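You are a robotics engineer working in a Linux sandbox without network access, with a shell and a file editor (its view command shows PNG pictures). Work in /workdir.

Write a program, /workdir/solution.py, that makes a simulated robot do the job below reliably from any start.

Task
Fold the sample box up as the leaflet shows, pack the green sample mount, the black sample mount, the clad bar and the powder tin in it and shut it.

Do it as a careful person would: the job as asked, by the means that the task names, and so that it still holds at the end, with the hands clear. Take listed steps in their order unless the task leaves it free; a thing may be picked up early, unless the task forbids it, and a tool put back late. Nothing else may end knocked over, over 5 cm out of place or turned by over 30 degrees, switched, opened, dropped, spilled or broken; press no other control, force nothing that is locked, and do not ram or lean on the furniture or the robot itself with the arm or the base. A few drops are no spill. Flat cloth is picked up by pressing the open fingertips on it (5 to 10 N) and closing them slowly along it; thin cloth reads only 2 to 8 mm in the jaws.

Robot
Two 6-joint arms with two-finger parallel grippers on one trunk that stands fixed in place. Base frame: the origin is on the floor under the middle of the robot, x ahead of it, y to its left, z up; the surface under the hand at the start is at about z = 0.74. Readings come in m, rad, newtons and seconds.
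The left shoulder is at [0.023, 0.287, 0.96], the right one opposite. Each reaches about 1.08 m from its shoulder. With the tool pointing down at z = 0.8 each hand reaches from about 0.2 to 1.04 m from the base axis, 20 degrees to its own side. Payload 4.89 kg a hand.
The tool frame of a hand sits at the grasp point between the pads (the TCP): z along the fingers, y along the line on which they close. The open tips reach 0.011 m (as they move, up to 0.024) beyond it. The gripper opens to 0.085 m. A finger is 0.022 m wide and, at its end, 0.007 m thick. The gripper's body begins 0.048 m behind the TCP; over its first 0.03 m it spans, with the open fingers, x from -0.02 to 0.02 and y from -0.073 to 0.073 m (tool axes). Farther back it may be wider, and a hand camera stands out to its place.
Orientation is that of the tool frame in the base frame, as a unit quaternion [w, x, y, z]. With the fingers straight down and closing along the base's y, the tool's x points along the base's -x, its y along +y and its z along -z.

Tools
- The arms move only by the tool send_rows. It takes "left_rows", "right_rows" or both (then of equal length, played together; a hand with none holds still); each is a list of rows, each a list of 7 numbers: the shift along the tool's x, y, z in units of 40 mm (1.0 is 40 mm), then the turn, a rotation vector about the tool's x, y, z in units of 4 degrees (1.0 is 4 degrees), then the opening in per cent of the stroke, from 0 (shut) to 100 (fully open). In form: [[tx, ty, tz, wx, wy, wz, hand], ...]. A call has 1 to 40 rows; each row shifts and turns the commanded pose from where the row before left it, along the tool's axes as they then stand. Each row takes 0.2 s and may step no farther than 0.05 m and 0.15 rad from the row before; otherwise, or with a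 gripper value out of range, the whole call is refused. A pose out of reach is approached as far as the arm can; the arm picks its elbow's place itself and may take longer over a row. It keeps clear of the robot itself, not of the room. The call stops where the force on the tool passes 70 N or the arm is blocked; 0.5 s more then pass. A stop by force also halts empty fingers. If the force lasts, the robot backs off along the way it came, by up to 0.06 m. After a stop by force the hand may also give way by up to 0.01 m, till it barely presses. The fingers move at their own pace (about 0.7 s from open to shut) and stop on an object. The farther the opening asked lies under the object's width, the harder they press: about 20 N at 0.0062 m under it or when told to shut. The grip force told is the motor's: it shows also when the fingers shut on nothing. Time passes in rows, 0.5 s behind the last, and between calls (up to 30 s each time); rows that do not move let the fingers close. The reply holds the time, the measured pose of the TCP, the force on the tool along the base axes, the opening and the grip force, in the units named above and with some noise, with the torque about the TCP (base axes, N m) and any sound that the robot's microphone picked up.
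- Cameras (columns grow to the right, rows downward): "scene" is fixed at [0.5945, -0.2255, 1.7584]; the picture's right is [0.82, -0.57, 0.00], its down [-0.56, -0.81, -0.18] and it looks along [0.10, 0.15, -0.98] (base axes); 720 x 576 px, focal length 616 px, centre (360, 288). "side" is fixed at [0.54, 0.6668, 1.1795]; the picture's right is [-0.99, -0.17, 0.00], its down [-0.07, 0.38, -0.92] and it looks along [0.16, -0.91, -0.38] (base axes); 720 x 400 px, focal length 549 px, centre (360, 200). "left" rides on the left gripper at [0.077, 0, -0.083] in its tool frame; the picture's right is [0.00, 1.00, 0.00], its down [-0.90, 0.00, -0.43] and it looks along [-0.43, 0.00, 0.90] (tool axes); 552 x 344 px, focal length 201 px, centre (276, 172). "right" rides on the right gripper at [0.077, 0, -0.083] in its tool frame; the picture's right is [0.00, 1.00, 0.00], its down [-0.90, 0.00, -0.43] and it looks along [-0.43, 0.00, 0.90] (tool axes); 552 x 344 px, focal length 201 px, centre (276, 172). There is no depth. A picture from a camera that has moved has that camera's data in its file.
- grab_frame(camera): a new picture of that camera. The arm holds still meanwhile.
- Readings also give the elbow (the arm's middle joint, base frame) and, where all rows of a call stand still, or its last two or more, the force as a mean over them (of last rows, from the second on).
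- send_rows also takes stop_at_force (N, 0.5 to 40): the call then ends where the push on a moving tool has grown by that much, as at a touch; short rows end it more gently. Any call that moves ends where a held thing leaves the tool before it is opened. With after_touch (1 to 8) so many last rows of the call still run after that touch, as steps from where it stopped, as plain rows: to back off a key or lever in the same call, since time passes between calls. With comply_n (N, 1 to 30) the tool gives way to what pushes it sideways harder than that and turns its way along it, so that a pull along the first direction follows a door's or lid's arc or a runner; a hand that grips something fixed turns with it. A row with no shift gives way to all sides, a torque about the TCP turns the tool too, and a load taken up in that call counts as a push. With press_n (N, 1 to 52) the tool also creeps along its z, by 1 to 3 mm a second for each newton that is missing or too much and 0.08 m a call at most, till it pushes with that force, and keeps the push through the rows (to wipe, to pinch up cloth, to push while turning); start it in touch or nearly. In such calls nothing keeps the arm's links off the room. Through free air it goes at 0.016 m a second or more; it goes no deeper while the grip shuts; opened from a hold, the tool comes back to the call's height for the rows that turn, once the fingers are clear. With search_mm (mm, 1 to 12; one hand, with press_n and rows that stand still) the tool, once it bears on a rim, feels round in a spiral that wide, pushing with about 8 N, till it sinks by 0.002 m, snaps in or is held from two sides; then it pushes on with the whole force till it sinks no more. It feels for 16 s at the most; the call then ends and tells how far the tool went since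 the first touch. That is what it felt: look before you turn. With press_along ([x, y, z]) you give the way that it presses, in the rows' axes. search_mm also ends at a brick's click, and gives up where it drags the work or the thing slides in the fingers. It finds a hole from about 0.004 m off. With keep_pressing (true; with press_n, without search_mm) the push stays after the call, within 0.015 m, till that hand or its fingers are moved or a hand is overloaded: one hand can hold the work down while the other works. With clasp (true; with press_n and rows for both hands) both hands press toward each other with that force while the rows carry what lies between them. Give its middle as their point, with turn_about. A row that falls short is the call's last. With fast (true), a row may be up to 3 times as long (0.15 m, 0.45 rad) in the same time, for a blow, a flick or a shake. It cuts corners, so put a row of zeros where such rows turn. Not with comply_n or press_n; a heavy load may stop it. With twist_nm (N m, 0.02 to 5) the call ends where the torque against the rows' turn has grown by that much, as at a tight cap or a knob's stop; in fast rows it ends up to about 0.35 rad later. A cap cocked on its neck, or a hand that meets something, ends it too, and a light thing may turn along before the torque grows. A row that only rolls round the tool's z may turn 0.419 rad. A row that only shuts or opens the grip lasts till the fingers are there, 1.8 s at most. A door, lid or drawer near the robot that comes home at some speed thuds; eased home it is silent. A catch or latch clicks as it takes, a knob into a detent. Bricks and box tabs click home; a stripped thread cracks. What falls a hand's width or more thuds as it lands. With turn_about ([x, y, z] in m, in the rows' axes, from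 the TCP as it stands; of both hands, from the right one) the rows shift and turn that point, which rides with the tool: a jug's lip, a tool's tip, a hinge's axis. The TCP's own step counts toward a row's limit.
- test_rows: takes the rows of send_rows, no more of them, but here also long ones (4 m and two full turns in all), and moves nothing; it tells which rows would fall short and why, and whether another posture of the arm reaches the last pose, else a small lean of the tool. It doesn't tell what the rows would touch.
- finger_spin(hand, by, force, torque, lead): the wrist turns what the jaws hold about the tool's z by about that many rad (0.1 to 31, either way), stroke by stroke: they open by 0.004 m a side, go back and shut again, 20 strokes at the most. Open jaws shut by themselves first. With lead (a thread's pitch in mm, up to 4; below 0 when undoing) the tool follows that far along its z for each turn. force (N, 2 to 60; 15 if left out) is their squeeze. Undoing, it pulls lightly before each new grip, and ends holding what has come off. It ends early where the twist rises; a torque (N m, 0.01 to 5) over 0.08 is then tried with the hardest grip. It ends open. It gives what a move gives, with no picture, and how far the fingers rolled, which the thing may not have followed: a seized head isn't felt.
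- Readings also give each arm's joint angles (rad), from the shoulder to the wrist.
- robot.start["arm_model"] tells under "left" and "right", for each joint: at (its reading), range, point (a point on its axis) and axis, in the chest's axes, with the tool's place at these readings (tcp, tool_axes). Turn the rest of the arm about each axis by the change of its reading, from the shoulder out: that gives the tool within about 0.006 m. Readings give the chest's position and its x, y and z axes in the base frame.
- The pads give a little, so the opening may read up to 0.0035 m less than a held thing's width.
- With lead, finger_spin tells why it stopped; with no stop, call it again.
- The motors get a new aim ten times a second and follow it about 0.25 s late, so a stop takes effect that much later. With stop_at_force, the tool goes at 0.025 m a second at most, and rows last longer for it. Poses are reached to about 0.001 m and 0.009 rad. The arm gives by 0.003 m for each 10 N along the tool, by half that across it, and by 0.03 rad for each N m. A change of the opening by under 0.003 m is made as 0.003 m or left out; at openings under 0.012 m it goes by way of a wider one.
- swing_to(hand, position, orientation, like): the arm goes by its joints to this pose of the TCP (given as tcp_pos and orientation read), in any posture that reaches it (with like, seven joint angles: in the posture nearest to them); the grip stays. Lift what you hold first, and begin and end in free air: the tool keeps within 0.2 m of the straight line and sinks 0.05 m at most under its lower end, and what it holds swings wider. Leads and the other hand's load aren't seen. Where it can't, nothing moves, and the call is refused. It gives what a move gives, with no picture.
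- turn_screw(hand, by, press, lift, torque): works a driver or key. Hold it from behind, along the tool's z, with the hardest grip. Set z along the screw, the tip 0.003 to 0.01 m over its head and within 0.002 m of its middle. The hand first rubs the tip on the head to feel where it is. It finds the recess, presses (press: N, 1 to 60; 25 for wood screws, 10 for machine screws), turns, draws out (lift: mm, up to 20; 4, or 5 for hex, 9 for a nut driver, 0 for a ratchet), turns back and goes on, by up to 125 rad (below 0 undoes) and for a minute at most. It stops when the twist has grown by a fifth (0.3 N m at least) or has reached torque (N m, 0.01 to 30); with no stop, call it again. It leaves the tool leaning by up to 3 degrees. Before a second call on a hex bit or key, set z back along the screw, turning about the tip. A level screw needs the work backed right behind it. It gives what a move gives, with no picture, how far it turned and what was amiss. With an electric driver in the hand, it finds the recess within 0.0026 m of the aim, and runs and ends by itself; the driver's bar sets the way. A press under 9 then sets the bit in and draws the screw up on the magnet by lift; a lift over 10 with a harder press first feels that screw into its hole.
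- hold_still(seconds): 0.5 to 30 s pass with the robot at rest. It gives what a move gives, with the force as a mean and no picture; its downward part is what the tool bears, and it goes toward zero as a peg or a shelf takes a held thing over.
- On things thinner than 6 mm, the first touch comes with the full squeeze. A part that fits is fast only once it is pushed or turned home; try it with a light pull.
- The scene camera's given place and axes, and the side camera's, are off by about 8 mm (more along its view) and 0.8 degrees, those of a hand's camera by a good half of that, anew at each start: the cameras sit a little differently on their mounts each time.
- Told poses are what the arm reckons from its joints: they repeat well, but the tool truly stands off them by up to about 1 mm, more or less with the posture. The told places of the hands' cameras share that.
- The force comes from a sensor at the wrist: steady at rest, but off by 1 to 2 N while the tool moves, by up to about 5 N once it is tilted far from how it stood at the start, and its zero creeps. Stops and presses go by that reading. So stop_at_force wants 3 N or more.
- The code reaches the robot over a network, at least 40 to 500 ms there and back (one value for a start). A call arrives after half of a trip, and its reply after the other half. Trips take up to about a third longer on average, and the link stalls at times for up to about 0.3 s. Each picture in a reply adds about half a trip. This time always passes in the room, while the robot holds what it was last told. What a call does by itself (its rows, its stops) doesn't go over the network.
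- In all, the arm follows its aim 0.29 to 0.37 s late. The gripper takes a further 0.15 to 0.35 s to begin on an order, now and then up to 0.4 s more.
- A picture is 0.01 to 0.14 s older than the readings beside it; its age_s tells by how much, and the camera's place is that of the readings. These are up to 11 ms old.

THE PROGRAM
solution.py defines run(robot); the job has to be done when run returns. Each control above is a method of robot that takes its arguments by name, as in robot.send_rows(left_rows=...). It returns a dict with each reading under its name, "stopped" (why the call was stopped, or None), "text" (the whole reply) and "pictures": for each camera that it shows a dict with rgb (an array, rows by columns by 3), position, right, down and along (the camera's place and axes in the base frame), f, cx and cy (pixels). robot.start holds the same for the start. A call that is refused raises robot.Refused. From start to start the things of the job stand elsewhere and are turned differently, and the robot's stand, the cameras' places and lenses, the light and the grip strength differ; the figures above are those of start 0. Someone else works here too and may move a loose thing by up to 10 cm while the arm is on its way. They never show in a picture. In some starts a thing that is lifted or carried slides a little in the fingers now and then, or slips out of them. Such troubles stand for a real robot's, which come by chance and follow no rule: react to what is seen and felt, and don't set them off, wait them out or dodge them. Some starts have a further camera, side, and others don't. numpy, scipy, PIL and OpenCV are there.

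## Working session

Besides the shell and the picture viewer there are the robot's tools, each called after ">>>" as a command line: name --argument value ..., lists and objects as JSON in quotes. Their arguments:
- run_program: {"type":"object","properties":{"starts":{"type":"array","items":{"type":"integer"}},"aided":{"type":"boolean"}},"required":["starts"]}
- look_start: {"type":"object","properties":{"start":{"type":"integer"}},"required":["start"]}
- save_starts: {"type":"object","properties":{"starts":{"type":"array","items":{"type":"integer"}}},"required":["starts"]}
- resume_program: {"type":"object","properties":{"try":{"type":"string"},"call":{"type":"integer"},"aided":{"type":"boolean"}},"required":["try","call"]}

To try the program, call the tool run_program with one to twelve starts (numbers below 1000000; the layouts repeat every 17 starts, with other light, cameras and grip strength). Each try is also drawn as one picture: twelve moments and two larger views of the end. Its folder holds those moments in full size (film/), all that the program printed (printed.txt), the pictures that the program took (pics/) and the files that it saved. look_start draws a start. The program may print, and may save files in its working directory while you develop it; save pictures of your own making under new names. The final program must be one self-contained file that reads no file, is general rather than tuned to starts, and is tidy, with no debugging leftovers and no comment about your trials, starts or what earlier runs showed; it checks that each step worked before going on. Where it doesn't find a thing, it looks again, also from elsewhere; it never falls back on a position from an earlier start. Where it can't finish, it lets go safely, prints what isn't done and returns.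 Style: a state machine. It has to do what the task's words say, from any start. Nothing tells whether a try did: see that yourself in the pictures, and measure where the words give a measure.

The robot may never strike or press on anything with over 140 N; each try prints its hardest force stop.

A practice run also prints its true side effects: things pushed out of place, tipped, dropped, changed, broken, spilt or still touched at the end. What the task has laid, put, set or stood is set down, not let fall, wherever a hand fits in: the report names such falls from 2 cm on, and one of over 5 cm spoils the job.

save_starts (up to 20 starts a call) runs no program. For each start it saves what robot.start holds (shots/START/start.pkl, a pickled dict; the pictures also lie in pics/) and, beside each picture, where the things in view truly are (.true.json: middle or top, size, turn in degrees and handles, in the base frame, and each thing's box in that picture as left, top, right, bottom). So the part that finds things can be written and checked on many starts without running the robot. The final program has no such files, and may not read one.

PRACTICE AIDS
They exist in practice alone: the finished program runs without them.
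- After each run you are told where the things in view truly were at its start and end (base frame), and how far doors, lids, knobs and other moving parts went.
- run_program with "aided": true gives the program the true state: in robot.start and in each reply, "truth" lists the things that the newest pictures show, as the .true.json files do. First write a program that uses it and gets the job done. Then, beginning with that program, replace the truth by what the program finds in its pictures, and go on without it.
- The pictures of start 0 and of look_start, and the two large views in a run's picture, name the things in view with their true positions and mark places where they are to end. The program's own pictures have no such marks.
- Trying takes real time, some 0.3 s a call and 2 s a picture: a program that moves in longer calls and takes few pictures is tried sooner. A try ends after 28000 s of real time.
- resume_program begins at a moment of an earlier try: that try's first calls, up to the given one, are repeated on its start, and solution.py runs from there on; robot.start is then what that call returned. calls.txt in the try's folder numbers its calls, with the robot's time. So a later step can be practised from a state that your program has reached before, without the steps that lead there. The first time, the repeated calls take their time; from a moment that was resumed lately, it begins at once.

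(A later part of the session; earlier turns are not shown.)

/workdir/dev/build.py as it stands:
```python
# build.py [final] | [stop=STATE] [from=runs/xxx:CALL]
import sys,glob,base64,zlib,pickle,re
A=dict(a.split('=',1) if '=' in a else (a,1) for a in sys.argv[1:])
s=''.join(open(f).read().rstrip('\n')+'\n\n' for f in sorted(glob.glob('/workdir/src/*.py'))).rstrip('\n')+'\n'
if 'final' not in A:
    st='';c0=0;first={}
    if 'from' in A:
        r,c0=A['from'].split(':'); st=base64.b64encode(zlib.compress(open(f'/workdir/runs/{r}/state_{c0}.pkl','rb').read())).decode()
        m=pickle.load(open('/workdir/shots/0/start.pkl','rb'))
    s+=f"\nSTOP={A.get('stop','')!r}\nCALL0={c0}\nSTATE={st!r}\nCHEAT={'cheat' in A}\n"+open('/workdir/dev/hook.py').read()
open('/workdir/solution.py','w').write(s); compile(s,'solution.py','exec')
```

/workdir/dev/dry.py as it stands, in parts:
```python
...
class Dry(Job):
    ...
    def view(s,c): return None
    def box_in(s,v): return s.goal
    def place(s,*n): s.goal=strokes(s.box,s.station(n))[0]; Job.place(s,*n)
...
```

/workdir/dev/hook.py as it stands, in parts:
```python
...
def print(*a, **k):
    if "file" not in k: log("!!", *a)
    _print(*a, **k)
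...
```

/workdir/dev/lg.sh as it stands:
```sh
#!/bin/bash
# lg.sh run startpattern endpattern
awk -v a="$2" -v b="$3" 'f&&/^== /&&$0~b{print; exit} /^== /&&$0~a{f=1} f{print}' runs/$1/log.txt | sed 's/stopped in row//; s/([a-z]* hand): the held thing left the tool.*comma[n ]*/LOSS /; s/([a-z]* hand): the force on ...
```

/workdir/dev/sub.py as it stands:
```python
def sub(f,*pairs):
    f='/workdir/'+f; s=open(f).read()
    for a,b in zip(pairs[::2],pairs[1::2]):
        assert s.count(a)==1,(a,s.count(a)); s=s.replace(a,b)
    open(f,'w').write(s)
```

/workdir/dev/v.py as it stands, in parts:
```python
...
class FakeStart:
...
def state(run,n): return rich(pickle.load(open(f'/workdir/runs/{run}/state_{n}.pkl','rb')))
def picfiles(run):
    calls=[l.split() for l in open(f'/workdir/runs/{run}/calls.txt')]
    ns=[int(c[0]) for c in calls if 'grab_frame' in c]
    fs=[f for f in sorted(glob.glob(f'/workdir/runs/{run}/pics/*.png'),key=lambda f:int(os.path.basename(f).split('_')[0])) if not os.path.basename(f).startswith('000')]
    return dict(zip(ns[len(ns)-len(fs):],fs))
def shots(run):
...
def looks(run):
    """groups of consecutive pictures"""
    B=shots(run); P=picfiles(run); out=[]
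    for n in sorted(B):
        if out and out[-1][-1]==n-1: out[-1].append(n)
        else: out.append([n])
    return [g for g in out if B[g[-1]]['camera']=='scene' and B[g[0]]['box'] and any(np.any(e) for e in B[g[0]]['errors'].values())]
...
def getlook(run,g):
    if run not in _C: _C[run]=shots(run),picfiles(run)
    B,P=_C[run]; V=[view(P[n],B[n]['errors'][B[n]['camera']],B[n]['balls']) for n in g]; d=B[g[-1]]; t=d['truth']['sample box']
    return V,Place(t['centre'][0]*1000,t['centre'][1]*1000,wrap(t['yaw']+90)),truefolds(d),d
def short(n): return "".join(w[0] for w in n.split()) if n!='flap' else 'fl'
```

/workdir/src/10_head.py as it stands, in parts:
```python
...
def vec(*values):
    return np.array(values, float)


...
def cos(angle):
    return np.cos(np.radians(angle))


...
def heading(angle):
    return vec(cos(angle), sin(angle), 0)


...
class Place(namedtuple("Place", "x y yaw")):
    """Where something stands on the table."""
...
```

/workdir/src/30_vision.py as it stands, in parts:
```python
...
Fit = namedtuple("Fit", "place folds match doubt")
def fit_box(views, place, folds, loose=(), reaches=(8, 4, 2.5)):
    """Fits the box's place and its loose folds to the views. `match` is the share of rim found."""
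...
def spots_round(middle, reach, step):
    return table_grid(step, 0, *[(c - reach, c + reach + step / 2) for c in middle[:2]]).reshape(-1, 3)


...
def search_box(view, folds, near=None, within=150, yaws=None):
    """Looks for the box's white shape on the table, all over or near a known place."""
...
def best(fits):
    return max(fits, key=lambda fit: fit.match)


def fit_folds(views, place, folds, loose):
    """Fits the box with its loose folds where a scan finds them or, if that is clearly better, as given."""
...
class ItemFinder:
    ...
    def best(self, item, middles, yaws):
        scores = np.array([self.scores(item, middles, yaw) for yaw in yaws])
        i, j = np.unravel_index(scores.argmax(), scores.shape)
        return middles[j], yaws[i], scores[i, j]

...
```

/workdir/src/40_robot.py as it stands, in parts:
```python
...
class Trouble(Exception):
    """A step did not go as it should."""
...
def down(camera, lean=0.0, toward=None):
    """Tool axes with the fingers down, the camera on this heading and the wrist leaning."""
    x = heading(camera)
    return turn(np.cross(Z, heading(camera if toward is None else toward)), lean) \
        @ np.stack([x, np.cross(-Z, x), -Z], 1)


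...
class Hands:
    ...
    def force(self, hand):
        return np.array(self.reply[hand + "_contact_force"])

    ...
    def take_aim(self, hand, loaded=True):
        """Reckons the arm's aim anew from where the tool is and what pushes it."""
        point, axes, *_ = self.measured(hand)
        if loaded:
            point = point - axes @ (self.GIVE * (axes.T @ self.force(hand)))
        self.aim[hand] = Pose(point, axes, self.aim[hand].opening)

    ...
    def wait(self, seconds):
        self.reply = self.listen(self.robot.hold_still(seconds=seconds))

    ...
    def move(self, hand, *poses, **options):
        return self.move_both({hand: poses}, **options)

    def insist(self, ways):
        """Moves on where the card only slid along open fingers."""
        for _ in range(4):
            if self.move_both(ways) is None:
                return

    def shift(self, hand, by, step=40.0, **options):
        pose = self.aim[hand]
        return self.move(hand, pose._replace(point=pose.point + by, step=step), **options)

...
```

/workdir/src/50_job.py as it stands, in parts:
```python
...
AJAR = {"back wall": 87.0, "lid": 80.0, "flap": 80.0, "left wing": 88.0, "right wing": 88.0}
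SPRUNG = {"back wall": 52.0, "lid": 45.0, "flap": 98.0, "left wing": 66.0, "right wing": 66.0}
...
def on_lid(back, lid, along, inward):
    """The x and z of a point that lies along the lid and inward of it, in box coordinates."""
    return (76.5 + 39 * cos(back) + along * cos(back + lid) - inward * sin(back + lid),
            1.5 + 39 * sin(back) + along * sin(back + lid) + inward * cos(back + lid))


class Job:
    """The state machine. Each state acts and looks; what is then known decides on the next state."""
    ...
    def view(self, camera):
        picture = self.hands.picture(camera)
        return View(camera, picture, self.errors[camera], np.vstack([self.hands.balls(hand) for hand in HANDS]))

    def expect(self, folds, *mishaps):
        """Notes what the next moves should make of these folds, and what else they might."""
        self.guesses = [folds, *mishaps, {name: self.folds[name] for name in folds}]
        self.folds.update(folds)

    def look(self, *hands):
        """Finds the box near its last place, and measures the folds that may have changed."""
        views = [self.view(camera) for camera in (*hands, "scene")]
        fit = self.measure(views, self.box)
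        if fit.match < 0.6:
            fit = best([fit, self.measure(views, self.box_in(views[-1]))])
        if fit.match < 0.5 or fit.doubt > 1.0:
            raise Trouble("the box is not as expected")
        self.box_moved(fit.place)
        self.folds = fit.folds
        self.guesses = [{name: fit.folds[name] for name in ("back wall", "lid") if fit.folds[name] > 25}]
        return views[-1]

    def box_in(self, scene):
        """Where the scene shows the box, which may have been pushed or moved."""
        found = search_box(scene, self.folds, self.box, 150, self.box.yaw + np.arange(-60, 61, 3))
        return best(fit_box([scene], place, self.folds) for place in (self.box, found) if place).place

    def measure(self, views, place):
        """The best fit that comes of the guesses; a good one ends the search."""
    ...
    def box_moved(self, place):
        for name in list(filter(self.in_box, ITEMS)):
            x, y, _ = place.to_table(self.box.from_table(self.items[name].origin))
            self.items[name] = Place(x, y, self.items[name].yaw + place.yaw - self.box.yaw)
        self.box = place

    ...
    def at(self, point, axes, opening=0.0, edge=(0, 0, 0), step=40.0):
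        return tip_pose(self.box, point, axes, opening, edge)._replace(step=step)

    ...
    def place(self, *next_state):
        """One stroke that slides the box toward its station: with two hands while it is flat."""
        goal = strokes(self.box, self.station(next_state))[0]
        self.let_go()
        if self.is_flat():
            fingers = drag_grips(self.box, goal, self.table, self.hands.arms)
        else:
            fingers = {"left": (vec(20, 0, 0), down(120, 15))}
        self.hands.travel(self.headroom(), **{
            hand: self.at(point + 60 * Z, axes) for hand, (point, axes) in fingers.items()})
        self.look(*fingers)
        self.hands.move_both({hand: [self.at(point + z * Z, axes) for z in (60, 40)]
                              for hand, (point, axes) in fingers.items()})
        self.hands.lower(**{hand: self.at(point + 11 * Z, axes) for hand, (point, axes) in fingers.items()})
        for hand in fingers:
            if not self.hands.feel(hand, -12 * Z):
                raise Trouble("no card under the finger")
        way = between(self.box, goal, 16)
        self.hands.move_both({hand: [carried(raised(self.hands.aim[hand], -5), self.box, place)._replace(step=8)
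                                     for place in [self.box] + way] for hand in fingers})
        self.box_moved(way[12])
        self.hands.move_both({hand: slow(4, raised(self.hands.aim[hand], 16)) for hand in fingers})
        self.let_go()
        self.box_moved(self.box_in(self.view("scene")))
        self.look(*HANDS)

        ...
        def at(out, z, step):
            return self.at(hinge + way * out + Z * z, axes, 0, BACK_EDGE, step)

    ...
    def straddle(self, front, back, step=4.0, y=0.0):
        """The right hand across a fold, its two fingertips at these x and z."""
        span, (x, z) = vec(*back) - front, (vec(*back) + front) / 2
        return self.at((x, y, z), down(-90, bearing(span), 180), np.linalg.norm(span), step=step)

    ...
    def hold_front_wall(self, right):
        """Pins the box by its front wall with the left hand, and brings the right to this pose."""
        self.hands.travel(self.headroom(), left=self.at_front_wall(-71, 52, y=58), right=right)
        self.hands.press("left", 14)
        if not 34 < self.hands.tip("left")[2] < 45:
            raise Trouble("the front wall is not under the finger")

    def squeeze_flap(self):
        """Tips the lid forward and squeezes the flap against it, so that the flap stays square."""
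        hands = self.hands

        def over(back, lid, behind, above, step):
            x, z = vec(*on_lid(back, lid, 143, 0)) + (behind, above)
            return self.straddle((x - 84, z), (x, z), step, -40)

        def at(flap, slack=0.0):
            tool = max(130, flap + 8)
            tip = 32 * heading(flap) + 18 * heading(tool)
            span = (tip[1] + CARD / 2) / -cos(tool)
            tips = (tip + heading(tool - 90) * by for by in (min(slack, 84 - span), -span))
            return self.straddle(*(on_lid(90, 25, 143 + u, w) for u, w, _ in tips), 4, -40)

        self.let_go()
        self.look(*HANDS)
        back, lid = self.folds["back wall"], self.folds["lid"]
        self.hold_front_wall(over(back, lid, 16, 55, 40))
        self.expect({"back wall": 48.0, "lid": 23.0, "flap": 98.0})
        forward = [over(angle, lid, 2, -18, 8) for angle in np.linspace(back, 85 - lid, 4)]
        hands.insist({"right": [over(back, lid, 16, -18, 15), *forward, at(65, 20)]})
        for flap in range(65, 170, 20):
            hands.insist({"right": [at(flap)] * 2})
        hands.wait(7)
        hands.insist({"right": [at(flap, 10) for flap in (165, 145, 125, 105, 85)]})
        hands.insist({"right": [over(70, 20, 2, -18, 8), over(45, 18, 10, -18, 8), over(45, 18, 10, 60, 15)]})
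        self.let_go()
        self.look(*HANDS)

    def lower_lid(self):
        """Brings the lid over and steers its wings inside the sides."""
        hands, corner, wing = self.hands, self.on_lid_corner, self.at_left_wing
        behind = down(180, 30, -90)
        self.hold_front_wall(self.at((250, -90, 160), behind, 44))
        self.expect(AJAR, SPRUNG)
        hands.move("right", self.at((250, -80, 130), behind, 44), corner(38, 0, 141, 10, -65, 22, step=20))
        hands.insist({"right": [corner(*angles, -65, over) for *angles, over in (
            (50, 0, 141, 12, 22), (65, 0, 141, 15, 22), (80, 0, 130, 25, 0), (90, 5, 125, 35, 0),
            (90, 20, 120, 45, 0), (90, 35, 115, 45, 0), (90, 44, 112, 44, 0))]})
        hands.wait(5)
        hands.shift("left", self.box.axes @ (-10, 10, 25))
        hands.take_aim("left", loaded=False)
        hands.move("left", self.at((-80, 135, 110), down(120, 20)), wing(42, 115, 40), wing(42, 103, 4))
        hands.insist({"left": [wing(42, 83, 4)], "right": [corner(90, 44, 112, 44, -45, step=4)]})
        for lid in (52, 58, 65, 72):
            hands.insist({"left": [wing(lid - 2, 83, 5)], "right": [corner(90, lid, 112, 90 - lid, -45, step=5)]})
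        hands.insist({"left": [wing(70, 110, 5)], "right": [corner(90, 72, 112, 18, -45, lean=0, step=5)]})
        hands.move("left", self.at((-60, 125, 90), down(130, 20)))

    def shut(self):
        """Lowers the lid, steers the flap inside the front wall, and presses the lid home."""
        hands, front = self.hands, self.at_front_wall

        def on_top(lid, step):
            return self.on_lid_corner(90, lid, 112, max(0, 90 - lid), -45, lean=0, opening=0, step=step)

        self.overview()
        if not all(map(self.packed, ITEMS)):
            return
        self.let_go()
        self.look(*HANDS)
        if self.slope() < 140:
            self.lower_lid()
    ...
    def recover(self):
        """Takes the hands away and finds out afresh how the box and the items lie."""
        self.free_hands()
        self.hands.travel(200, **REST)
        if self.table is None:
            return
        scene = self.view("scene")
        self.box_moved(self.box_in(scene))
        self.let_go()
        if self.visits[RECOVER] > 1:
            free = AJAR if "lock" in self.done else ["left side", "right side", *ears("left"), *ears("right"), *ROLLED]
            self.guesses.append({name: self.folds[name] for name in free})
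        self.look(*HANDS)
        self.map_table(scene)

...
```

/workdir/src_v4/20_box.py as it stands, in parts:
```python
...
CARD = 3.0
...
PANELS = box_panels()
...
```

View /workdir/runs/052_start9/film.png

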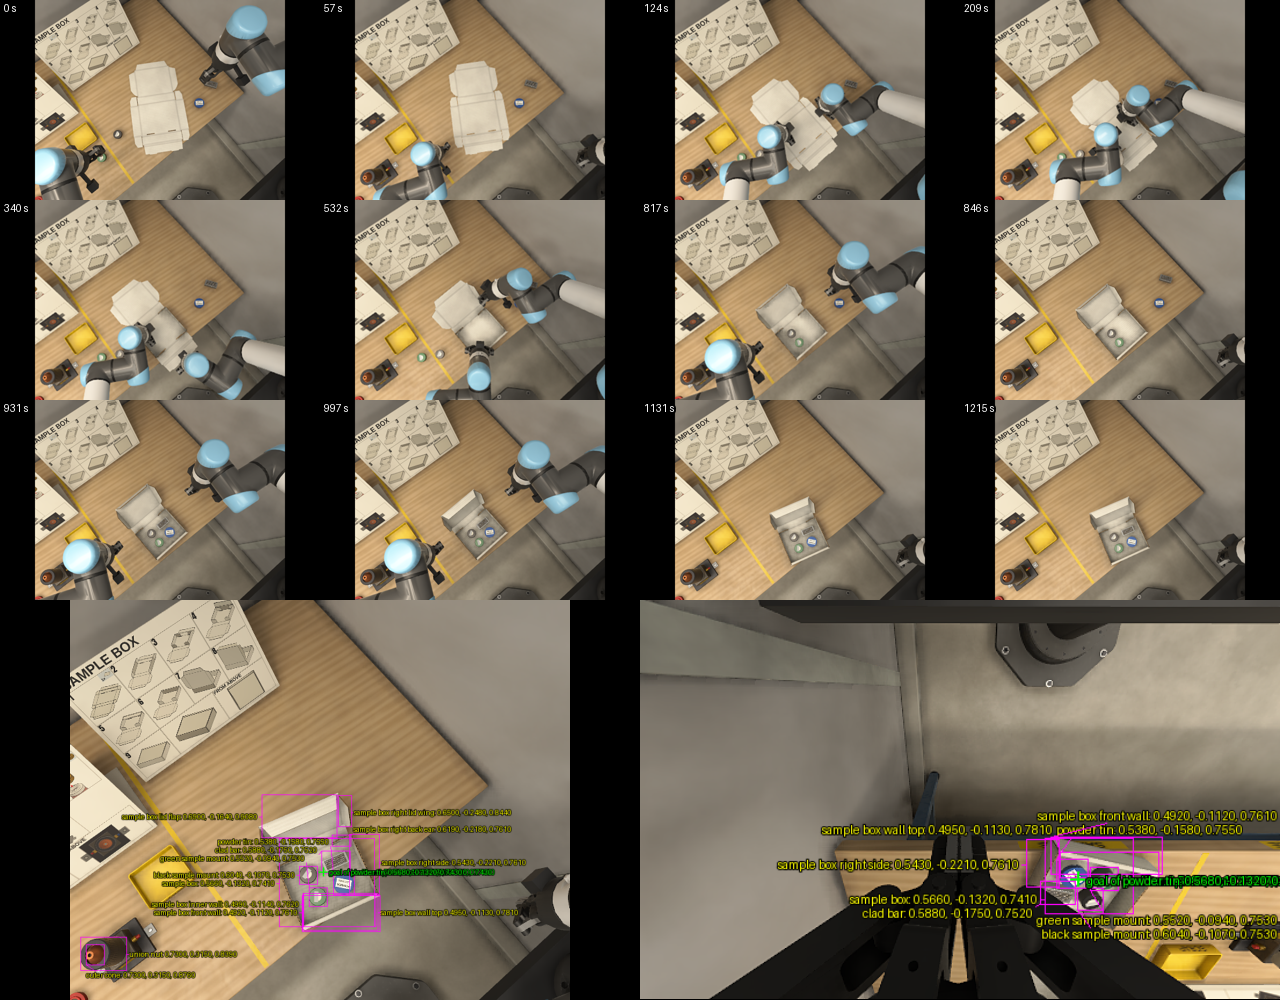

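```bash
cd /workdir && for r in 051_start0 051_start3 051_start4 051_start10 050_start25; do echo $r; dev/lg.sh $r "next ..shut" "None" | grep -A9 "wait" | head -10 | cut -c1-165; dev/lg.sh $r "next ..shut" "None" | grep "look#" | sed -n 2p; done
```

```text
051_start0
#424 980s wait |l [-81.1 56.5 39. ] e[-1.5 -0.  5.4] F[-2 0 14] o0.0 |r [-4.1 -84.6 110.8] e[0.5 -0.7 -0.4] F[0 -1 2] o44.3 
#425 981s  |l [-91.1 66.7 58.3] e[-1.2 0.2 -0.2] F[0 -1 0] o0.0 
#426 986s  |l [-16.7 113.3 105.2] e[0.6 0.3 0.1] F[-1 2 1] o0.0 
#427 988s  |l [-17.3 94.6 104.9] e[-0.  1.5 -0.1] F[0 5 0] o0.0 |r [-4.5 -65.3 111.1] e[0.1 -1.2 -0.2] F[-1 -5 2] o45.4 rw:97 lw:100
#428 990s  |l [-25.  94.  91.5] e[0.6 1. -0. ] F[-1 3 2] o0.0 |r [-16.6 -65.6 101.1] e[1. -1.6 -0.9] F[0 -4 2] o44.3 l:51 rw:105 lw:96
#429 992s  |l [-30.4 94.2 81.3] e[0.1 1.2 0.7] F[0 2 1] o0.0 |r [-23.2 -65.1 91.1] e[0.2 -1. -0.8] F[0 -4 2] o44.6 l:56
#430 993s  |l [-35.2 94.2 68. ] e[-0.3 1.3 0.6] F[-1 3 1] o0.0 |r [-28.2 -65.3 78.8] e[0.8 -1.2 -0.5] F[1 -3 3] o44.6 l:63 rw:103
#431 995s  |l [-37.5 94.5 53.9] e[-0.1 1.5 0.3] F[0 3 1] o0.0 |r [-32.3 -65.2 65.8] e[0.6 -1.1 -0.4] F[1 -4 2] o44.6 l:70
#432 997s  |l [-37.8 120.5 53.9] e[-0.4 0.5 0.3] F[0 0 0] o0.0 |r [-29.5 -67.3 75.5] e[0.1 -0.3 -1. ] F[0 0 1] o43.6 rw:86 lw:86
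#433 999s  |l [-60.3 125.9 89.9] e[-0.3 0.9 -0.2] F[0 -1 1] o0.0 
   look#419 match 0.83 doubt 0.09 moved [-0.3 -0.1] 0.1 miss [-1.1  0.4] -0.1 bw 47/35
051_start3
#483 1050s wait |l [-81.5 57.8 38. ] e[-1.  0.4 5.4] F[-1 3 14] o0.0 |r [-3.3 -84.2 110.8] e[1.4 -0.2 -0.4] F[0 1 2] o44.4 
#484 1051s  |l [-91.1 67.7 56.3] e[-0.4 0.3 -1.3] F[1 0 0] o0.0 
#485 1055s  |l [-17.4 113.3 104.4] e[0.  0.4 -0.8] F[1 2 1] o0.0 
#486 1057s  |l [-17.7 93.7 105.5] e[-0.3 0.7 0.3] F[2 6 2] o0.0 |r [-3.1 -65.6 111. ] e[1.5 -1.4 -0.2] F[-1 -3 1] o44.8 lw:106 rw:97
#487 1059s  |l [-26.2 93.8 91.5] e[-0.5 0.8 -0. ] F[2 4 1] o0.0 |r [-16.1 -65.3 101.8] e[1.5 -1.2 -0.2] F[-1 -1 2] o44.0 l:49 lw:104 rw:100
#488 1061s  |l [-31.6 93.8 80.5] e[-0.9 0.7 -0.1] F[2 5 1] o0.0 |r [-22.4 -65.4 92.2] e[1. -1.2 0.4] F[0 -3 2] o44.4 l:55
#489 1062s  |l [-35.5 94.6 67.1] e[-0.7 1.5 -0.2] F[2 3 1] o0.0 |r [-27. -65.2 79.9] e[2. -1.2 0.6] F[-1 0 3] o44.4 l:63
#490 1064s  |l [-38.  94.6 53.4] e[-0.5 1.5 -0.2] F[1 3 1] o0.0 |r [-31.6 -65.2 66.6] e[1.3 -1.2 0.5] F[0 -3 2] o44.4 l:70
#491 1066s  |l [-38.6 121.1 53.7] e[-1.2 1.  0.1] F[1 1 1] o0.0 |r [-28.1 -67.8 76.2] e[1.5 -0.8 -0.2] F[0 1 1] o43.3 lw:86 rw:86
#492 1067s  |l [-60.3 126.  90.3] e[-0.2 1.1 0.2] F[1 0 0] o0.0 
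   look#478 match 0.81 doubt 0.10 moved [0.8 0.5] -0.1 miss [-0.7 -1.3] -0.2 bw 49/35
051_start4
#510 1108s wait |l [-81.1 58.6 38.3] e[-1.3 0.4 4.9] F[-2 3 13] o0.0 |r [-4.6 -84.5 111.4] e[0.1 -0.5 0.2] F[0 -3 1] o44.1 
#511 1109s  |l [-91.4 69.2 57. ] e[-1.4 1. -1.4] F[0 0 0] o0.0 
#512 1114s  |l [-16.6 112.7 105.5] e[0.8 -0.3 0.4] F[0 -1 1] o0.0 
#513 1116s  |l [-17.2 93.9 105.7] e[0.2 0.9 0.6] F[1 3 2] o0.0 |r [-4.5 -65.1 111.9] e[0.1 -1.  0.7] F[-1 -5 0] o44.8 lw:104 rw:97
#514 1117s  |l [-25.6 93.3 92.3] e[0.1 0.2 0.8] F[1 1 1] o0.0 |r [-17.3 -65. 102.3] e[0.2 -0.8 0.2] F[1 -4 1] o45.1 l:49
#515 1118s  |l [-30.6 93.8 81.1] e[-0.1 0.7 0.5] F[1 1 1] o0.0 |r [-23.6 -64.8 92.6] e[-0.1 -0.7 0.6] F[0 -4 1] o45.1 l:55
#516 1120s  |l [-34.7 93.9 67.5] e[0.1 0.8 0.2] F[0 1 1] o0.0 |r [-29.2 -64.8 79.7] e[-0.2 -0.7 0.3] F[-1 -4 1] o45.1 l:63
#517 1121s  |l [-37.5 93.9 53.6] e[-0.1 0.8 0.1] F[1 1 0] o0.0 |r [-32.9 -64.8 66.7] e[0.2 -0.7 0.5] F[1 -4 2] o45.1 l:70
#518 1123s  |l [-37.8 120.8 53.7] e[-0.4 0.7 0.1] F[1 -1 0] o0.0 |r [-29.4 -67.5 77. ] e[0.2 -0.6 0.5] F[0 -1 1] o44.1 lw:87 rw:87
#519 1125s  |l [-60. 125.4 90.1] e[-0.  0.3 0.1] F[0 -1 0] o0.0 
   look#504 match 0.83 doubt 0.09 moved [ 0.5 -0.2] -0.1 miss [-0.6 -0.6] 0.3 bw 47/35
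051_start10
#448 1074s wait |l [-81.7 57.  38.4] e[-1.5 0.9 5.4] F[-3 5 13] o0.0 |r [-2.8 -84.3 111.9] e[1.8 -0.4 0.7] F[0 0 -1] o44.0 
#449 1075s  |l [-92.1 67.3 57.6] e[-1.7 1.2 -0.3] F[-1 2 0] o0.0 
#450 1079s  |l [-17.6 112.8 105.2] e[-0.2 -0.2 0.1] F[0 0 -2] o0.0 
#451 1081s  |l [-17.4 93.6 105.5] e[-0.1 0.6 0.4] F[1 4 -2] o0.0 |r [-3.4 -64.9 112. ] e[1.3 -0.9 0.8] F[0 -3 -2] o44.0 lw:106 rw:98
#452 1083s  |l [-25.5 93.7 91.8] e[0.3 0.7 0.2] F[1 3 -1] o0.0 |r [-15.8 -64.3 102.3] e[1.8 -0.3 0.2] F[0 -1 0] o44.3 l:49
#453 1085s  |l [-30.5 93.6 81.2] e[0. 0.6 0.6] F[0 4 -1] o0.0 |r [-22.1 -64.9 92.8] e[1.4 -0.9 0.9] F[0 -1 1] o44.3 l:55
#454 1086s  |l [-34.6 93.8 67.3] e[0.2 0.8 -0. ] F[1 4 -1] o0.0 |r [-27.6 -65.  80.1] e[1.3 -0.9 0.8] F[0 -3 1] o45.0 l:62
#455 1088s  |l [-37.4 94.4 53.9] e[0.1 1.3 0.3] F[0 3 -1] o0.0 |r [-31.5 -64.7 67.2] e[1.5 -0.7 1. ] F[-1 -2 1] o44.3 l:69
#456 1090s  |l [-37.6 120.2 54. ] e[-0.1 0.2 0.4] F[1 1 -1] o0.0 |r [-28.2 -67.2 76.9] e[1.3 -0.3 0.4] F[-1 1 0] o44.0 lw:87 rw:87
#457 1092s  |l [-60.1 125.6 90. ] e[-0.1 0.5 0. ] F[1 3 -1] o0.0 
   look#439 match 0.84 doubt 0.19 moved [-0.1  0. ] -0.0 miss [-0.7 -1.6] 0.1 bw 47/38
050_start25
#491 1125s wait |l [-80.6 44.4 38.8] e[-0.8 0.5 4.5] F[0 3 12] o0.0 |r [-3.4 -84.4 111.9] e[1.2 -0.4 1. ] F[2 -2 0] o43.7 
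#492 1126s  |l [-90.9 54.8 59.5] e[-0.9 0.8 0.2] F[2 0 -1] o0.0 
#493 1130s  |l [-16.9 112.4 105.1] e[0.4 -0.7 -0. ] F[-2 0 0] o0.0 bw:91
#494 1132s  |l [-17.2 94. 105.3] e[0.1 0.8 0.3] F[-2 3 0] o0.0 |r [-3.4 -64.8 112.2] e[1.2 -0.7 1.3] F[1 -5 1] o43.9 lw:105 rw:99
#495 1134s  |l [-24.8 93.3 91.7] e[0.8 0.2 0.2] F[0 3 0] o0.0 |r [-16.3 -64.2 102.6] e[1.1 -0.  0.7] F[1 -5 0] o44.4 l:49
#496 1135s  |l [-30.6 93.7 80.8] e[-0.  0.6 0.2] F[-1 3 0] o0.0 |r [-22.2 -64.6 92.8] e[1.2 -0.5 1. ] F[2 -2 1] o44.4 l:55
#497 1137s  |l [-34.9 93.6 67.1] e[-0.  0.6 -0.2] F[0 2 0] o0.0 |r [-27.9 -64.7 80.3] e[1.1 -0.5 1.1] F[1 -3 2] o44.4 l:62
#498 1138s  |l [-37.4 94.4 53.8] e[-0.1 1.4 0.2] F[-1 3 0] o0.0 |r [-31.6 -64.5 67.3] e[1.3 -0.3 1.3] F[1 -3 2] o44.4 l:70
#499 1140s  |l [-37.3 120.  53.6] e[0.1 0.1 -0. ] F[0 0 0] o0.0 |r [-28.1 -67.3 77.1] e[1.4 -0.2 0.6] F[1 -3 0] o43.7 lw:86 rw:87
#500 1144s  |l [-105.2  45.9  47.3] e[0.1 0.8 0.1] F[2 0 0] o0.0 |r [-28.9 -44.8 76.7] e[0.6 0.3 0.2] F[1 -2 0] o0.0 
   look#486 match 0.80 doubt 0.10 moved [0.1 0.4] -0.1 miss [-0.5 -0.1] -0.0 bw 48/83
```

```bash
cd /workdir && for r in 051_start0 051_start3 051_start4 051_start10 050_start25; do echo $r; dev/lg.sh $r "next ..squeeze" "next ..shut" | grep -o " \(l\|bw\|lf\):[0-9]*\| bw [0-9/]* l [0-9/]*" | tr -d '\n'; echo;  dev/lg.sh $r "next ..shut" "None" | grep -B2 -m1 "wait" | head -2 | cut -c1-165; done; tail -3 runs/052_start9/calls.txt | cut -c1-150; grep -h "lid turns\|back wall turns" runs/052_start9/printed.txt | head -3
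```

```text
051_start0
 l:36 l:40 lf:70 l:34 lf:103 l:36 lf:128 l:24 lf:142 l:27 lf:168 l:33 lf:99 l:23 bw 47/35 l 22/23
#422 966s  |l F[-2  0 14] |r [224.6 -73.5 78.8] e[-0.3 -0.5 -0.9] F[-1 -1 1] o44.3 
#423 974s  |l F[-2  0 14] |r [-4.1 -84.6 110.7] e[0.5 -0.7 -0.5] F[0 -1 2] o44.3 l:43
051_start3
 l:37 lf:71 lf:103 l:41 lf:122 l:23 lf:142 lf:169 l:34 lf:101 l:24 bw 50/35 l 21/24 l:34 lf:123 l:25 lf:146 lf:166 l:34 lf:101 l:24 bw 49/35 l 22/24
#481 1036s  |l F[-2  3 15] |r [226.1 -73.8 79.5] e[1.1 -0.7 -0.1] F[0 1 2] o44.4 
#482 1044s  |l F[-1  3 14] |r [-3.4 -84.1 110.8] e[1.3 -0.1 -0.4] F[1 1 2] o44.4 l:43
051_start4
 l:36 lf:79 l:43 lf:120 l:36 lf:138 l:26 lf:163 lf:96 l:34 l:24 bw 47/35 l 23/24 lf:96 l:2
#508 1095s  |l F[-2  3 13] |r [224.2 -72.5 79.8] e[-0.6 0.5 0.1] F[0 -2 1] o44.1 
#509 1102s  |l F[-1  3 13] |r [-4.5 -84.6 111.2] e[0.2 -0.6 -0.1] F[0 -2 2] o44.1 l:43
051_start10
 l:36 lf:69 l:43 lf:87 l:41 lf:121 l:24 lf:140 l:26 lf:165 l:34 lf:97 l:24 bw 47/38 l 23/24
#446 1060s  |l F[-3  5 14] |r [225.9 -73.4 79.8] e[1. -0.4 0.2] F[0 0 0] o43.7 
#447 1068s  |l F[-3  5 14] |r [-2.7 -84.3 111.8] e[1.9 -0.4 0.6] F[1 1 -1] o44.0 l:42
050_start25
 bw:35 bw:81 l:37 bw:77 l:42 bw:85 l:32 lf:104 l:34 lf:129 bw:83 lf:142 bw:88 l:28 lf:166 bw:83 l:35 lf:99 l:24 bw:81 l:36 lf:101 lf:123 bw:86 l:28 lf:142 bw:88 lf:168 bw:83 l:35 lf:101 l:24 bw:81 l:36 bw:83 l:34 lf:106 lf:128 bw:87 l:29 lf:147 lf:169 bw:83 l:34 lf:102 l:24 bw:81 l:36 lf:124 bw:87 l:28 lf:143 lf:167 bw:83 l:34 lf:102 l:24
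#489 1111s  |l F[ 0  3 12] |r [225.8 -73.6 81.7] e[0.8 -0.6 2.2] F[1 -1 1] o43.7 
#490 1119s  |l F[ 0  3 12] |r [-3.3 -84.4 111.9] e[1.3 -0.4 1. ] F[1 -2 0] o43.7 l:42
510 1209.8 s send_rows
511 1210.8 s send_rows
512 1215.2 s send_rows
```

```bash
cd /workdir && python3 - <<'E'
exec(open('dev/sub.py').read())
sub('src/50_job.py',
'''        def at(flap, slack=0.0):
            tool = max(130, flap + 8)
            tip = 32 * heading(flap) + 18 * heading(tool)
            span = (tip[1] + CARD / 2) / -cos(tool)
            tips = (tip + heading(tool - 90) * by for by in (min(slack, 84 - span), -span))
            return self.straddle(*(on_lid(90, 25, 143 + u, w) for u, w, _ in tips), 4, -40)
''','''        def at(flap, slack=0.0, back=90.0, roll=0.0):
            """The fingers roll on the lid and on the flap's edge; sliding, they would buckle the lid."""
            behind, across = vec(-50, -CARD / 2, 0), heading(12 + 0.43 * flap + roll)
            span = min((32 * heading(flap) - behind) @ across + slack, 84)
            tips = behind + span * across, behind
            return self.straddle(*(on_lid(back, 25, 143 + u, w) for u, w, _ in tips), 4, -40)
''',
"*forward, at(65, 20)]})","*forward, at(65, 40, 68, 15), at(65, 20)]})",
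'''        hands, corner, wing = self.hands, self.on_lid_corner, self.at_left_wing
        behind = down(180, 30, -90)
        self.hold_front_wall(self.at((250, -90, 160), behind, 44))
        self.expect(AJAR, SPRUNG)
        hands.move("right", self.at((250, -80, 130), behind, 44), corner(38, 0, 141, 10, -65, 22, step=20))
        hands.insist({"right": [corner(*angles, -65, over) for *angles, over in (
            (50, 0, 141, 12, 22), (65, 0, 141, 15, 22), (80, 0, 130, 25, 0), (90, 5, 125, 35, 0),
            (90, 20, 120, 45, 0), (90, 35, 115, 45, 0), (90, 44, 112, 44, 0))]})
        hands.wait(5)
        hands.shift("left", self.box.axes @ (-10, 10, 25))
        hands.take_aim("left", loaded=False)
        hands.move("left", self.at((-80, 135, 110), down(120, 20)), wing(42, 115, 40), wing(42, 103, 4))
        hands.insist({"left": [wing(42, 83, 4)], "right": [corner(90, 44, 112, 44, -45, step=4)]})
        for lid in (52, 58, 65, 72):
            hands.insist({"left": [wing(lid - 2, 83, 5)], "right": [corner(90, lid, 112, 90 - lid, -45, step=5)]})
        hands.insist({"left": [wing(70, 110, 5)], "right": [corner(90, 72, 112, 18, -45, lean=0, step=5)]})
        hands.move("left", self.at((-60, 125, 90), down(130, 20)))
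''','''        hands, corner, wing = self.hands, self.on_lid_corner, self.at_left_wing
        behind, aside = down(180, 30, -90), self.at((-80, 135, 110), down(120, 20))
        way = [self.at((250, -80, 130), behind, 44), corner(38, 0, 141, 10, -65, 22, step=20)]
        way += [corner(*angles, -65, over) for *angles, over in (
            (50, 0, 141, 12, 22), (65, 0, 141, 15, 22), (80, 0, 122, 25, 0), (90, 5, 104, 35, 0),
            (90, 20, 104, 45, 0), (90, 34, 108, 45, 0))]

        def steer(lid, slack=0.0):
            hands.insist({"left": [wing(lid - 2, 83 + slack, 5)],
                          "right": [corner(90, lid, 112, min(45, 90 - lid), -45 - slack, step=5)]})

        self.hold_front_wall(self.at((250, -90, 160), behind, 44))
        self.expect(AJAR, SPRUNG)
        hands.move("right", *way[:2])
        hands.insist({"right": [*way[2:], corner(90, 44, 112, 44, -65)]})
        hands.wait(5)
        hands.insist({"right": [corner(90, 34, 112, 45, -65)]})
        hands.shift("left", self.box.axes @ (-10, 10, 25))
        hands.take_aim("left", loaded=False)
        hands.move("left", aside, wing(32, 115, 40), wing(32, 103, 4))
        for lid in (34, 44, 51, 58, 65, 72):
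            steer(lid)
            if np.linalg.norm(hands.force("right")) > 13:
                steer(34)
                steer(34, 25)
                hands.move("left", aside)
                hands.insist({"right": way[::-1]})
                raise Trouble("a wing of the lid is caught")
        hands.insist({"left": [wing(70, 110, 5)], "right": [corner(90, 72, 112, 18, -45, lean=0, step=5)]})
        hands.move("left", self.at((-60, 125, 90), down(130, 20)))
''',
'''        """Where the scene shows the box, which may have been pushed or moved."""
        found = search_box(scene, self.folds, self.box, 150, self.box.yaw + np.arange(-60, 61, 3))
        return best(fit_box([scene], place, self.folds) for place in (self.box, found) if place).place
''','''        """How the scene shows the box, which may have been pushed or moved."""
        fits = []
        for guess in self.guesses:
            folds = {**self.folds, **guess}
            found = search_box(scene, folds, self.box, 150, self.box.yaw + np.arange(-60, 61, 3))
            fits += [fit_box([scene], place, folds, list(guess)) for place in (self.box, found) if place]
        return best(fits)
''',
"self.measure(views, self.box_in(views[-1]))","self.measure(views, self.box_in(views[-1]).place)",
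'self.box_moved(self.box_in(self.view("scene")))','self.box_moved(self.box_in(self.view("scene")).place)',
'''        self.box_moved(self.box_in(scene))
''','''        place, self.folds, *_ = self.box_in(scene)
        self.box_moved(place)
''')
sub('dev/dry.py',"def box_in(s,v): return s.goal","def box_in(s,v): return Fit(s.goal,s.folds,1,0)")
E
cat > dev/t23.py <<'E'
exec(open('/workdir/dev/v.py').read())
S=state('052_start9',455); j=Job(FakeStart(9))
for k in ('box','table','clutter','fixtures','folds','items','done','errors'): setattr(j,k,S.get(k))
j.expect(AJAR,SPRUNG); print(j.guesses)
P=picfiles('052_start9'); B=shots('052_start9'); print(sorted(B)[-14:], len(P))
n=479; v=view(P[n],S['errors']['scene'],B[n]['balls']); t=time.time(); f=j.box_in(v); print(f.place,f.match,{k:round(f.folds[k]) for k in AJAR},time.time()-t)
E
python3 dev/t23.py; python3 dev/dry.py 2 8 9 15
```

```text
[{'back wall': 87.0, 'lid': 80.0, 'flap': 80.0, 'left wing': 88.0, 'right wing': 88.0}, {'back wall': 52.0, 'lid': 45.0, 'flap': 98.0, 'left wing': 66.0, 'right wing': 66.0}, {'back wall': np.float64(43.39477755905011), 'lid': np.float64(29.358465444339476), 'flap': np.float64(100.84972999213743), 'left wing': np.float64(67.3589632181809), 'right wing': np.float64(67.63388367725678)}]
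[482, 483, 487, 489, 490, 491, 496, 498, 499, 500, 505, 507, 508, 509] 37
Place(x=np.float64(554.0363577853784), y=np.float64(-131.2613707436892), yaw=np.float64(-14.178008508445117)) 0.5678670360110804 {'back wall': 41, 'lid': 28, 'flap': 104, 'left wing': 68, 'right wing': 72} 1.291788101196289
The box is folded, packed and shut.
2 (np.float64(550.0),) 829 s 6 park black [l 40 -180 0>691,60] place place bend back wall bend right wing bend left wing bend flap place [l 40 -150 0>623,-118] [l 40 -180 0>676,-113] [r 28 157 0>684,-181] [r 47 -180 0>630,-184] squeeze_flap
     {'roll_front/arms': 1, 'bend back wall/elbow r': 0.46, 'shut/arms': 6}
The box is folded, packed and shut.
8 (np.float64(400.0),) 761 s 7 place bend back wall bend right wing bend left wing bend flap [l 40 -180 0>498,-118] [l 40 -180 0>551,-113] [r 28 -110 0>559,-181] [r 47 -180 0>505,-184] squeeze_flap
     {'roll_front/arms': 1, 'shut/arms': 6}
The box is folded, packed and shut.
9 (np.float64(500.0),) 810 s 6 park black [l 40 -180 0>641,54] place bend back wall bend right wing bend left wing bend flap [l 40 -180 0>573,-118] [l 40 -180 0>626,-113] [r 28 -146 -34>681,-410] [r 28 -146 0>634,-181] [r 47 -180 0>580,-184] squeeze_flap
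     {'roll_front/arms': 1, 'bend back wall/elbow r': 0.46, 'shut/arms': 6}
The box is folded, packed and shut.
15 (np.float64(550.0),) 878 s 7 park green [l 40 -180 0>611,52] park black [l 40 -180 12>739,68] place place bend back wall bend right wing bend left wing bend flap place [l 40 -180 0>623,-118] [l 40 -180 0>676,-113] [r 28 139 12>859,-404] [r 28 139 0>684,-181] [r 47 -180 0>630,-184] squeeze_flap
     {'park black/elbow l': 0.43, 'roll_front/arms': 1, 'bend back wall/elbow r': 0.46, 'shut/arms': 6}
```

```bash
cd /workdir && cat > dev/t24.py <<'E'
# re-finding a displaced box from the scene, then looking
exec(open('/workdir/dev/v.py').read())
from multiprocessing import Pool
def one(run):
    out=[]; rng=np.random.default_rng(1); j=Job(FakeStart(0)); last=None
    for g in looks(run):
        if len(g)<3: continue
        V,true,F,d=getlook(run,g)
        key=tuple(round(d['folds'][n]/25) for n in PANELS)
        if key==last: continue
        last=key
        f0=fit_folds(V,Place(*d['box']),d['folds'],[n for n in ('back wall','lid') if d['folds'][n]>25])
        if f0.match<0.6: continue
        s=heading(rng.uniform(0,360))*rng.uniform(30,100); j.box=Place(true.x+s[0],true.y+s[1],true.yaw+rng.uniform(-25,25)); j.folds=f0.folds
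        j.guesses=[{n:f0.folds[n] for n in ('back wall','lid') if f0.folds[n]>25}]
        t=time.time(); f=j.box_in(V[-1]); t=time.time()-t; j.folds=f.folds; m=j.measure(V,f.place)
        e1,e2=(np.linalg.norm(p.origin-f0.place.origin) for p in (f.place,m.place))
        out.append((run,g[-1],round(e1,1),round(f.match,2),round(e2,1),round(m.match,2),round(f0.match,2),round(t,1),' '.join(f'{short(n)}{f0.folds[n]:.0f}' for n in ('right side','left back ear','front wall','back wall','lid','flap'))))
    return out
if __name__=='__main__':
    cv2.setNumThreads(1)
    with Pool() as P: R=sum(P.map(one,sys.argv[1:],1),[])
    print(len(R),'scene off >4:',sum(r[2]>4 for r in R),'final off >2.5:',sum(r[4]>2.5 for r in R),'time',np.mean([r[7] for r in R]))
    for r in R:
        if r[2]>4 or r[4]>2.5: print(*r)
E
time OMP_NUM_THREADS=1 python3 dev/t24.py 051_start0 051_start3 051_start4 051_start10 051_start15 051_start9
```

```text
107 scene off >4: 4 final off >2.5: 3 time 0.2691588785046729
051_start4 359 15.0 0.21 9.8 0.42 0.82 0.2 rs87 lbe89 fw90 bw46 l23 fl0
051_start4 403 9.0 0.58 0.0 0.79 0.8 0.3 rs87 lbe89 fw90 bw46 l24 fl0
051_start15 399 13.3 0.51 12.8 0.37 0.76 0.3 rs88 lbe88 fw90 bw45 l19 fl0
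051_start15 424 13.4 0.38 12.9 0.41 0.81 0.3 rs88 lbe88 fw90 bw41 l12 fl68
real	1m52.160s
user	3m33.739s
sys	0m1.213s
```

```bash
cd /workdir && python3 - <<'E'
exec(open('dev/sub.py').read())
sub('src/50_job.py',
'''            fits += [fit_box([scene], place, folds, list(guess)) for place in (self.box, found) if place]
''','''            places = [Place(x, y, found.yaw) for x, y, _ in spots_round(found, 12, 12)] if found else []
            fits += [fit_box([scene], place, folds, list(guess)) for place in [self.box] + places]
''')
E
python3 dev/t23.py; time OMP_NUM_THREADS=1 python3 dev/t24.py 051_start0 051_start3 051_start4 051_start10 051_start15 051_start9
```

```text
[{'back wall': 87.0, 'lid': 80.0, 'flap': 80.0, 'left wing': 88.0, 'right wing': 88.0}, {'back wall': 52.0, 'lid': 45.0, 'flap': 98.0, 'left wing': 66.0, 'right wing': 66.0}, {'back wall': np.float64(43.39477755905011), 'lid': np.float64(29.358465444339476), 'flap': np.float64(100.84972999213743), 'left wing': np.float64(67.3589632181809), 'right wing': np.float64(67.63388367725678)}]
[482, 483, 487, 489, 490, 491, 496, 498, 499, 500, 505, 507, 508, 509] 37
Place(x=np.float64(564.498378958519), y=np.float64(-133.50135586649077), yaw=np.float64(-14.408385658490687)) 0.7484076433121019 {'back wall': 42, 'lid': 32, 'flap': 95, 'left wing': 67, 'right wing': 71} 3.802300214767456
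107 scene off >4: 0 final off >2.5: 0 time 0.8532710280373833
real	2m28.405s
user	4m41.484s
sys	0m1.021s
```

```bash
cd /workdir && python3 dev/build.py from=052_start9:455
```

```text
(no output)
```

>>> resume_program --try "052_start9" --call 455 --aided true

```text
start 9: the program ran to its end; ended at 1069 s after 38 calls; force stops 0; side effects: none; picture: runs/053_start9/film.png
truly, at the start (base frame, m): sample box middle [0.664, -0.183, 0.741], turned -120.0 degrees; green sample mount middle [0.681, 0.133, 0.75], turned 155.0 degrees; sample box inside top [0.665, -0.184, 0.743], turned -120.0 degrees; black sample mount middle [0.72, 0.017, 0.75], turned 121.0 degrees; clad bar middle [0.635, -0.487, 0.749], turned 34.0 degrees; powder tin middle [0.598, -0.376, 0.752], turned 55.0 degrees; outer cone middle [0.73, 0.315, 0.876], turned -90.0 degrees; union nut middle [0.73, 0.315, 0.839], turned -90.0 degrees; scrap tray middle [0.81, 0.16, 0.752], turned -90.0 degrees; sample box left front ear middle [0.634, -0.039, 0.741], turned to 0.0 degrees (shut 90.0, open 0.0); sample box left side middle [0.719, -0.087, 0.741], turned to 0.0 degrees (shut 90.0, open 0.0); sample box right back ear middle [0.692, -0.327, 0.741], turned to 0.0 degrees (shut 90.0, open 0.0); sample box right side middle [0.609, -0.28, 0.741], turned to 0.0 degrees (shut 90.0, open 0.0); sample box inner wall middle [0.54, -0.113, 0.741], turned to 0.0 degrees (shut 90.0, open 0.0); sample box right lid wing middle [0.778, -0.365, 0.741], turned to 0.0 degrees (shut 90.0, open 0.0); sample box wall top middle [0.56, -0.124, 0.741], turned to 0.0 degrees (shut 90.0, open 0.0)
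truly, at the end (base frame, m): sample box middle [0.59, -0.144, 0.741], turned -91.0 degrees; green sample mount middle [0.566, -0.111, 0.753], turned 154.0 degrees; sample box inside top [0.592, -0.144, 0.743], turned -91.0 degrees; black sample mount middle [0.62, -0.112, 0.753], turned 120.0 degrees; clad bar middle [0.62, -0.182, 0.752], turned 89.0 degrees; powder tin middle [0.566, -0.177, 0.755], turned 54.0 degrees; sample box wall top middle [0.516, -0.143, 0.78], turned to 90.9 degrees (shut 90.0, open 0.0); sample box front wall middle [0.513, -0.143, 0.761], turned to 89.2 degrees (shut 90.0, open 0.0); sample box inner wall middle [0.52, -0.143, 0.761], turned to 88.1 degrees (shut 90.0, open 0.0); sample box right side middle [0.588, -0.236, 0.761], turned to 89.4 degrees (shut 90.0, open 0.0); sample box right lid wing middle [0.591, -0.232, 0.762], turned to 87.1 degrees (shut 90.0, open 0.0); sample box lid flap middle [0.527, -0.143, 0.758], turned to 99.7 degrees (shut 90.0, open 0.0); sample box lid middle [0.595, -0.144, 0.777], turned to 92.2 degrees (shut 90.0, open 0.0); outer cone middle [0.73, 0.315, 0.876], turned -90.0 degrees; union nut middle [0.73, 0.315, 0.839], turned -90.0 degrees; sample box right back ear middle [0.662, -0.215, 0.761], turned to 90.2 degrees (shut 90.0, open 0.0)
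truly, parts that move: sample box left front ear turns from 90 (shut) to 0 (open) degrees: 0 at the start, 0 to 0 on the way, 0 at the end; sample box left side turns from 90 (shut) to 0 (open) degrees: 0 at the start, 0 to 89.3 on the way, 89.3 at the end; sample box right back ear turns from 90 (shut) to 0 (open) degrees: 0 at the start, 0 to 90.3 on the way, 90.2 at the end; sample box right side turns from 90 (shut) to 0 (open) degrees: 0 at the start, 0 to 89.5 on the way, 89.4 at the end; sample box inner wall turns from 90 (shut) to 0 (open) degrees: 0 at the start, 0 to 88.1 on the way, 88.1 at the end; sample box right lid wing turns from 90 (shut) to 0 (open) degrees: 0 at the start, 0 to 96.3 on the way, 87.1 at the end; sample box wall top turns from 90 (shut) to 0 (open) degrees: 0 at the start, 0 to 91.1 on the way, 90.9 at the end; sample box left lid wing turns from 90 (shut) to 0 (open) degrees: 66.4 at the start, 66.4 to 109 on the way, 87.1 at the end
The box is folded, packed and shut.
```

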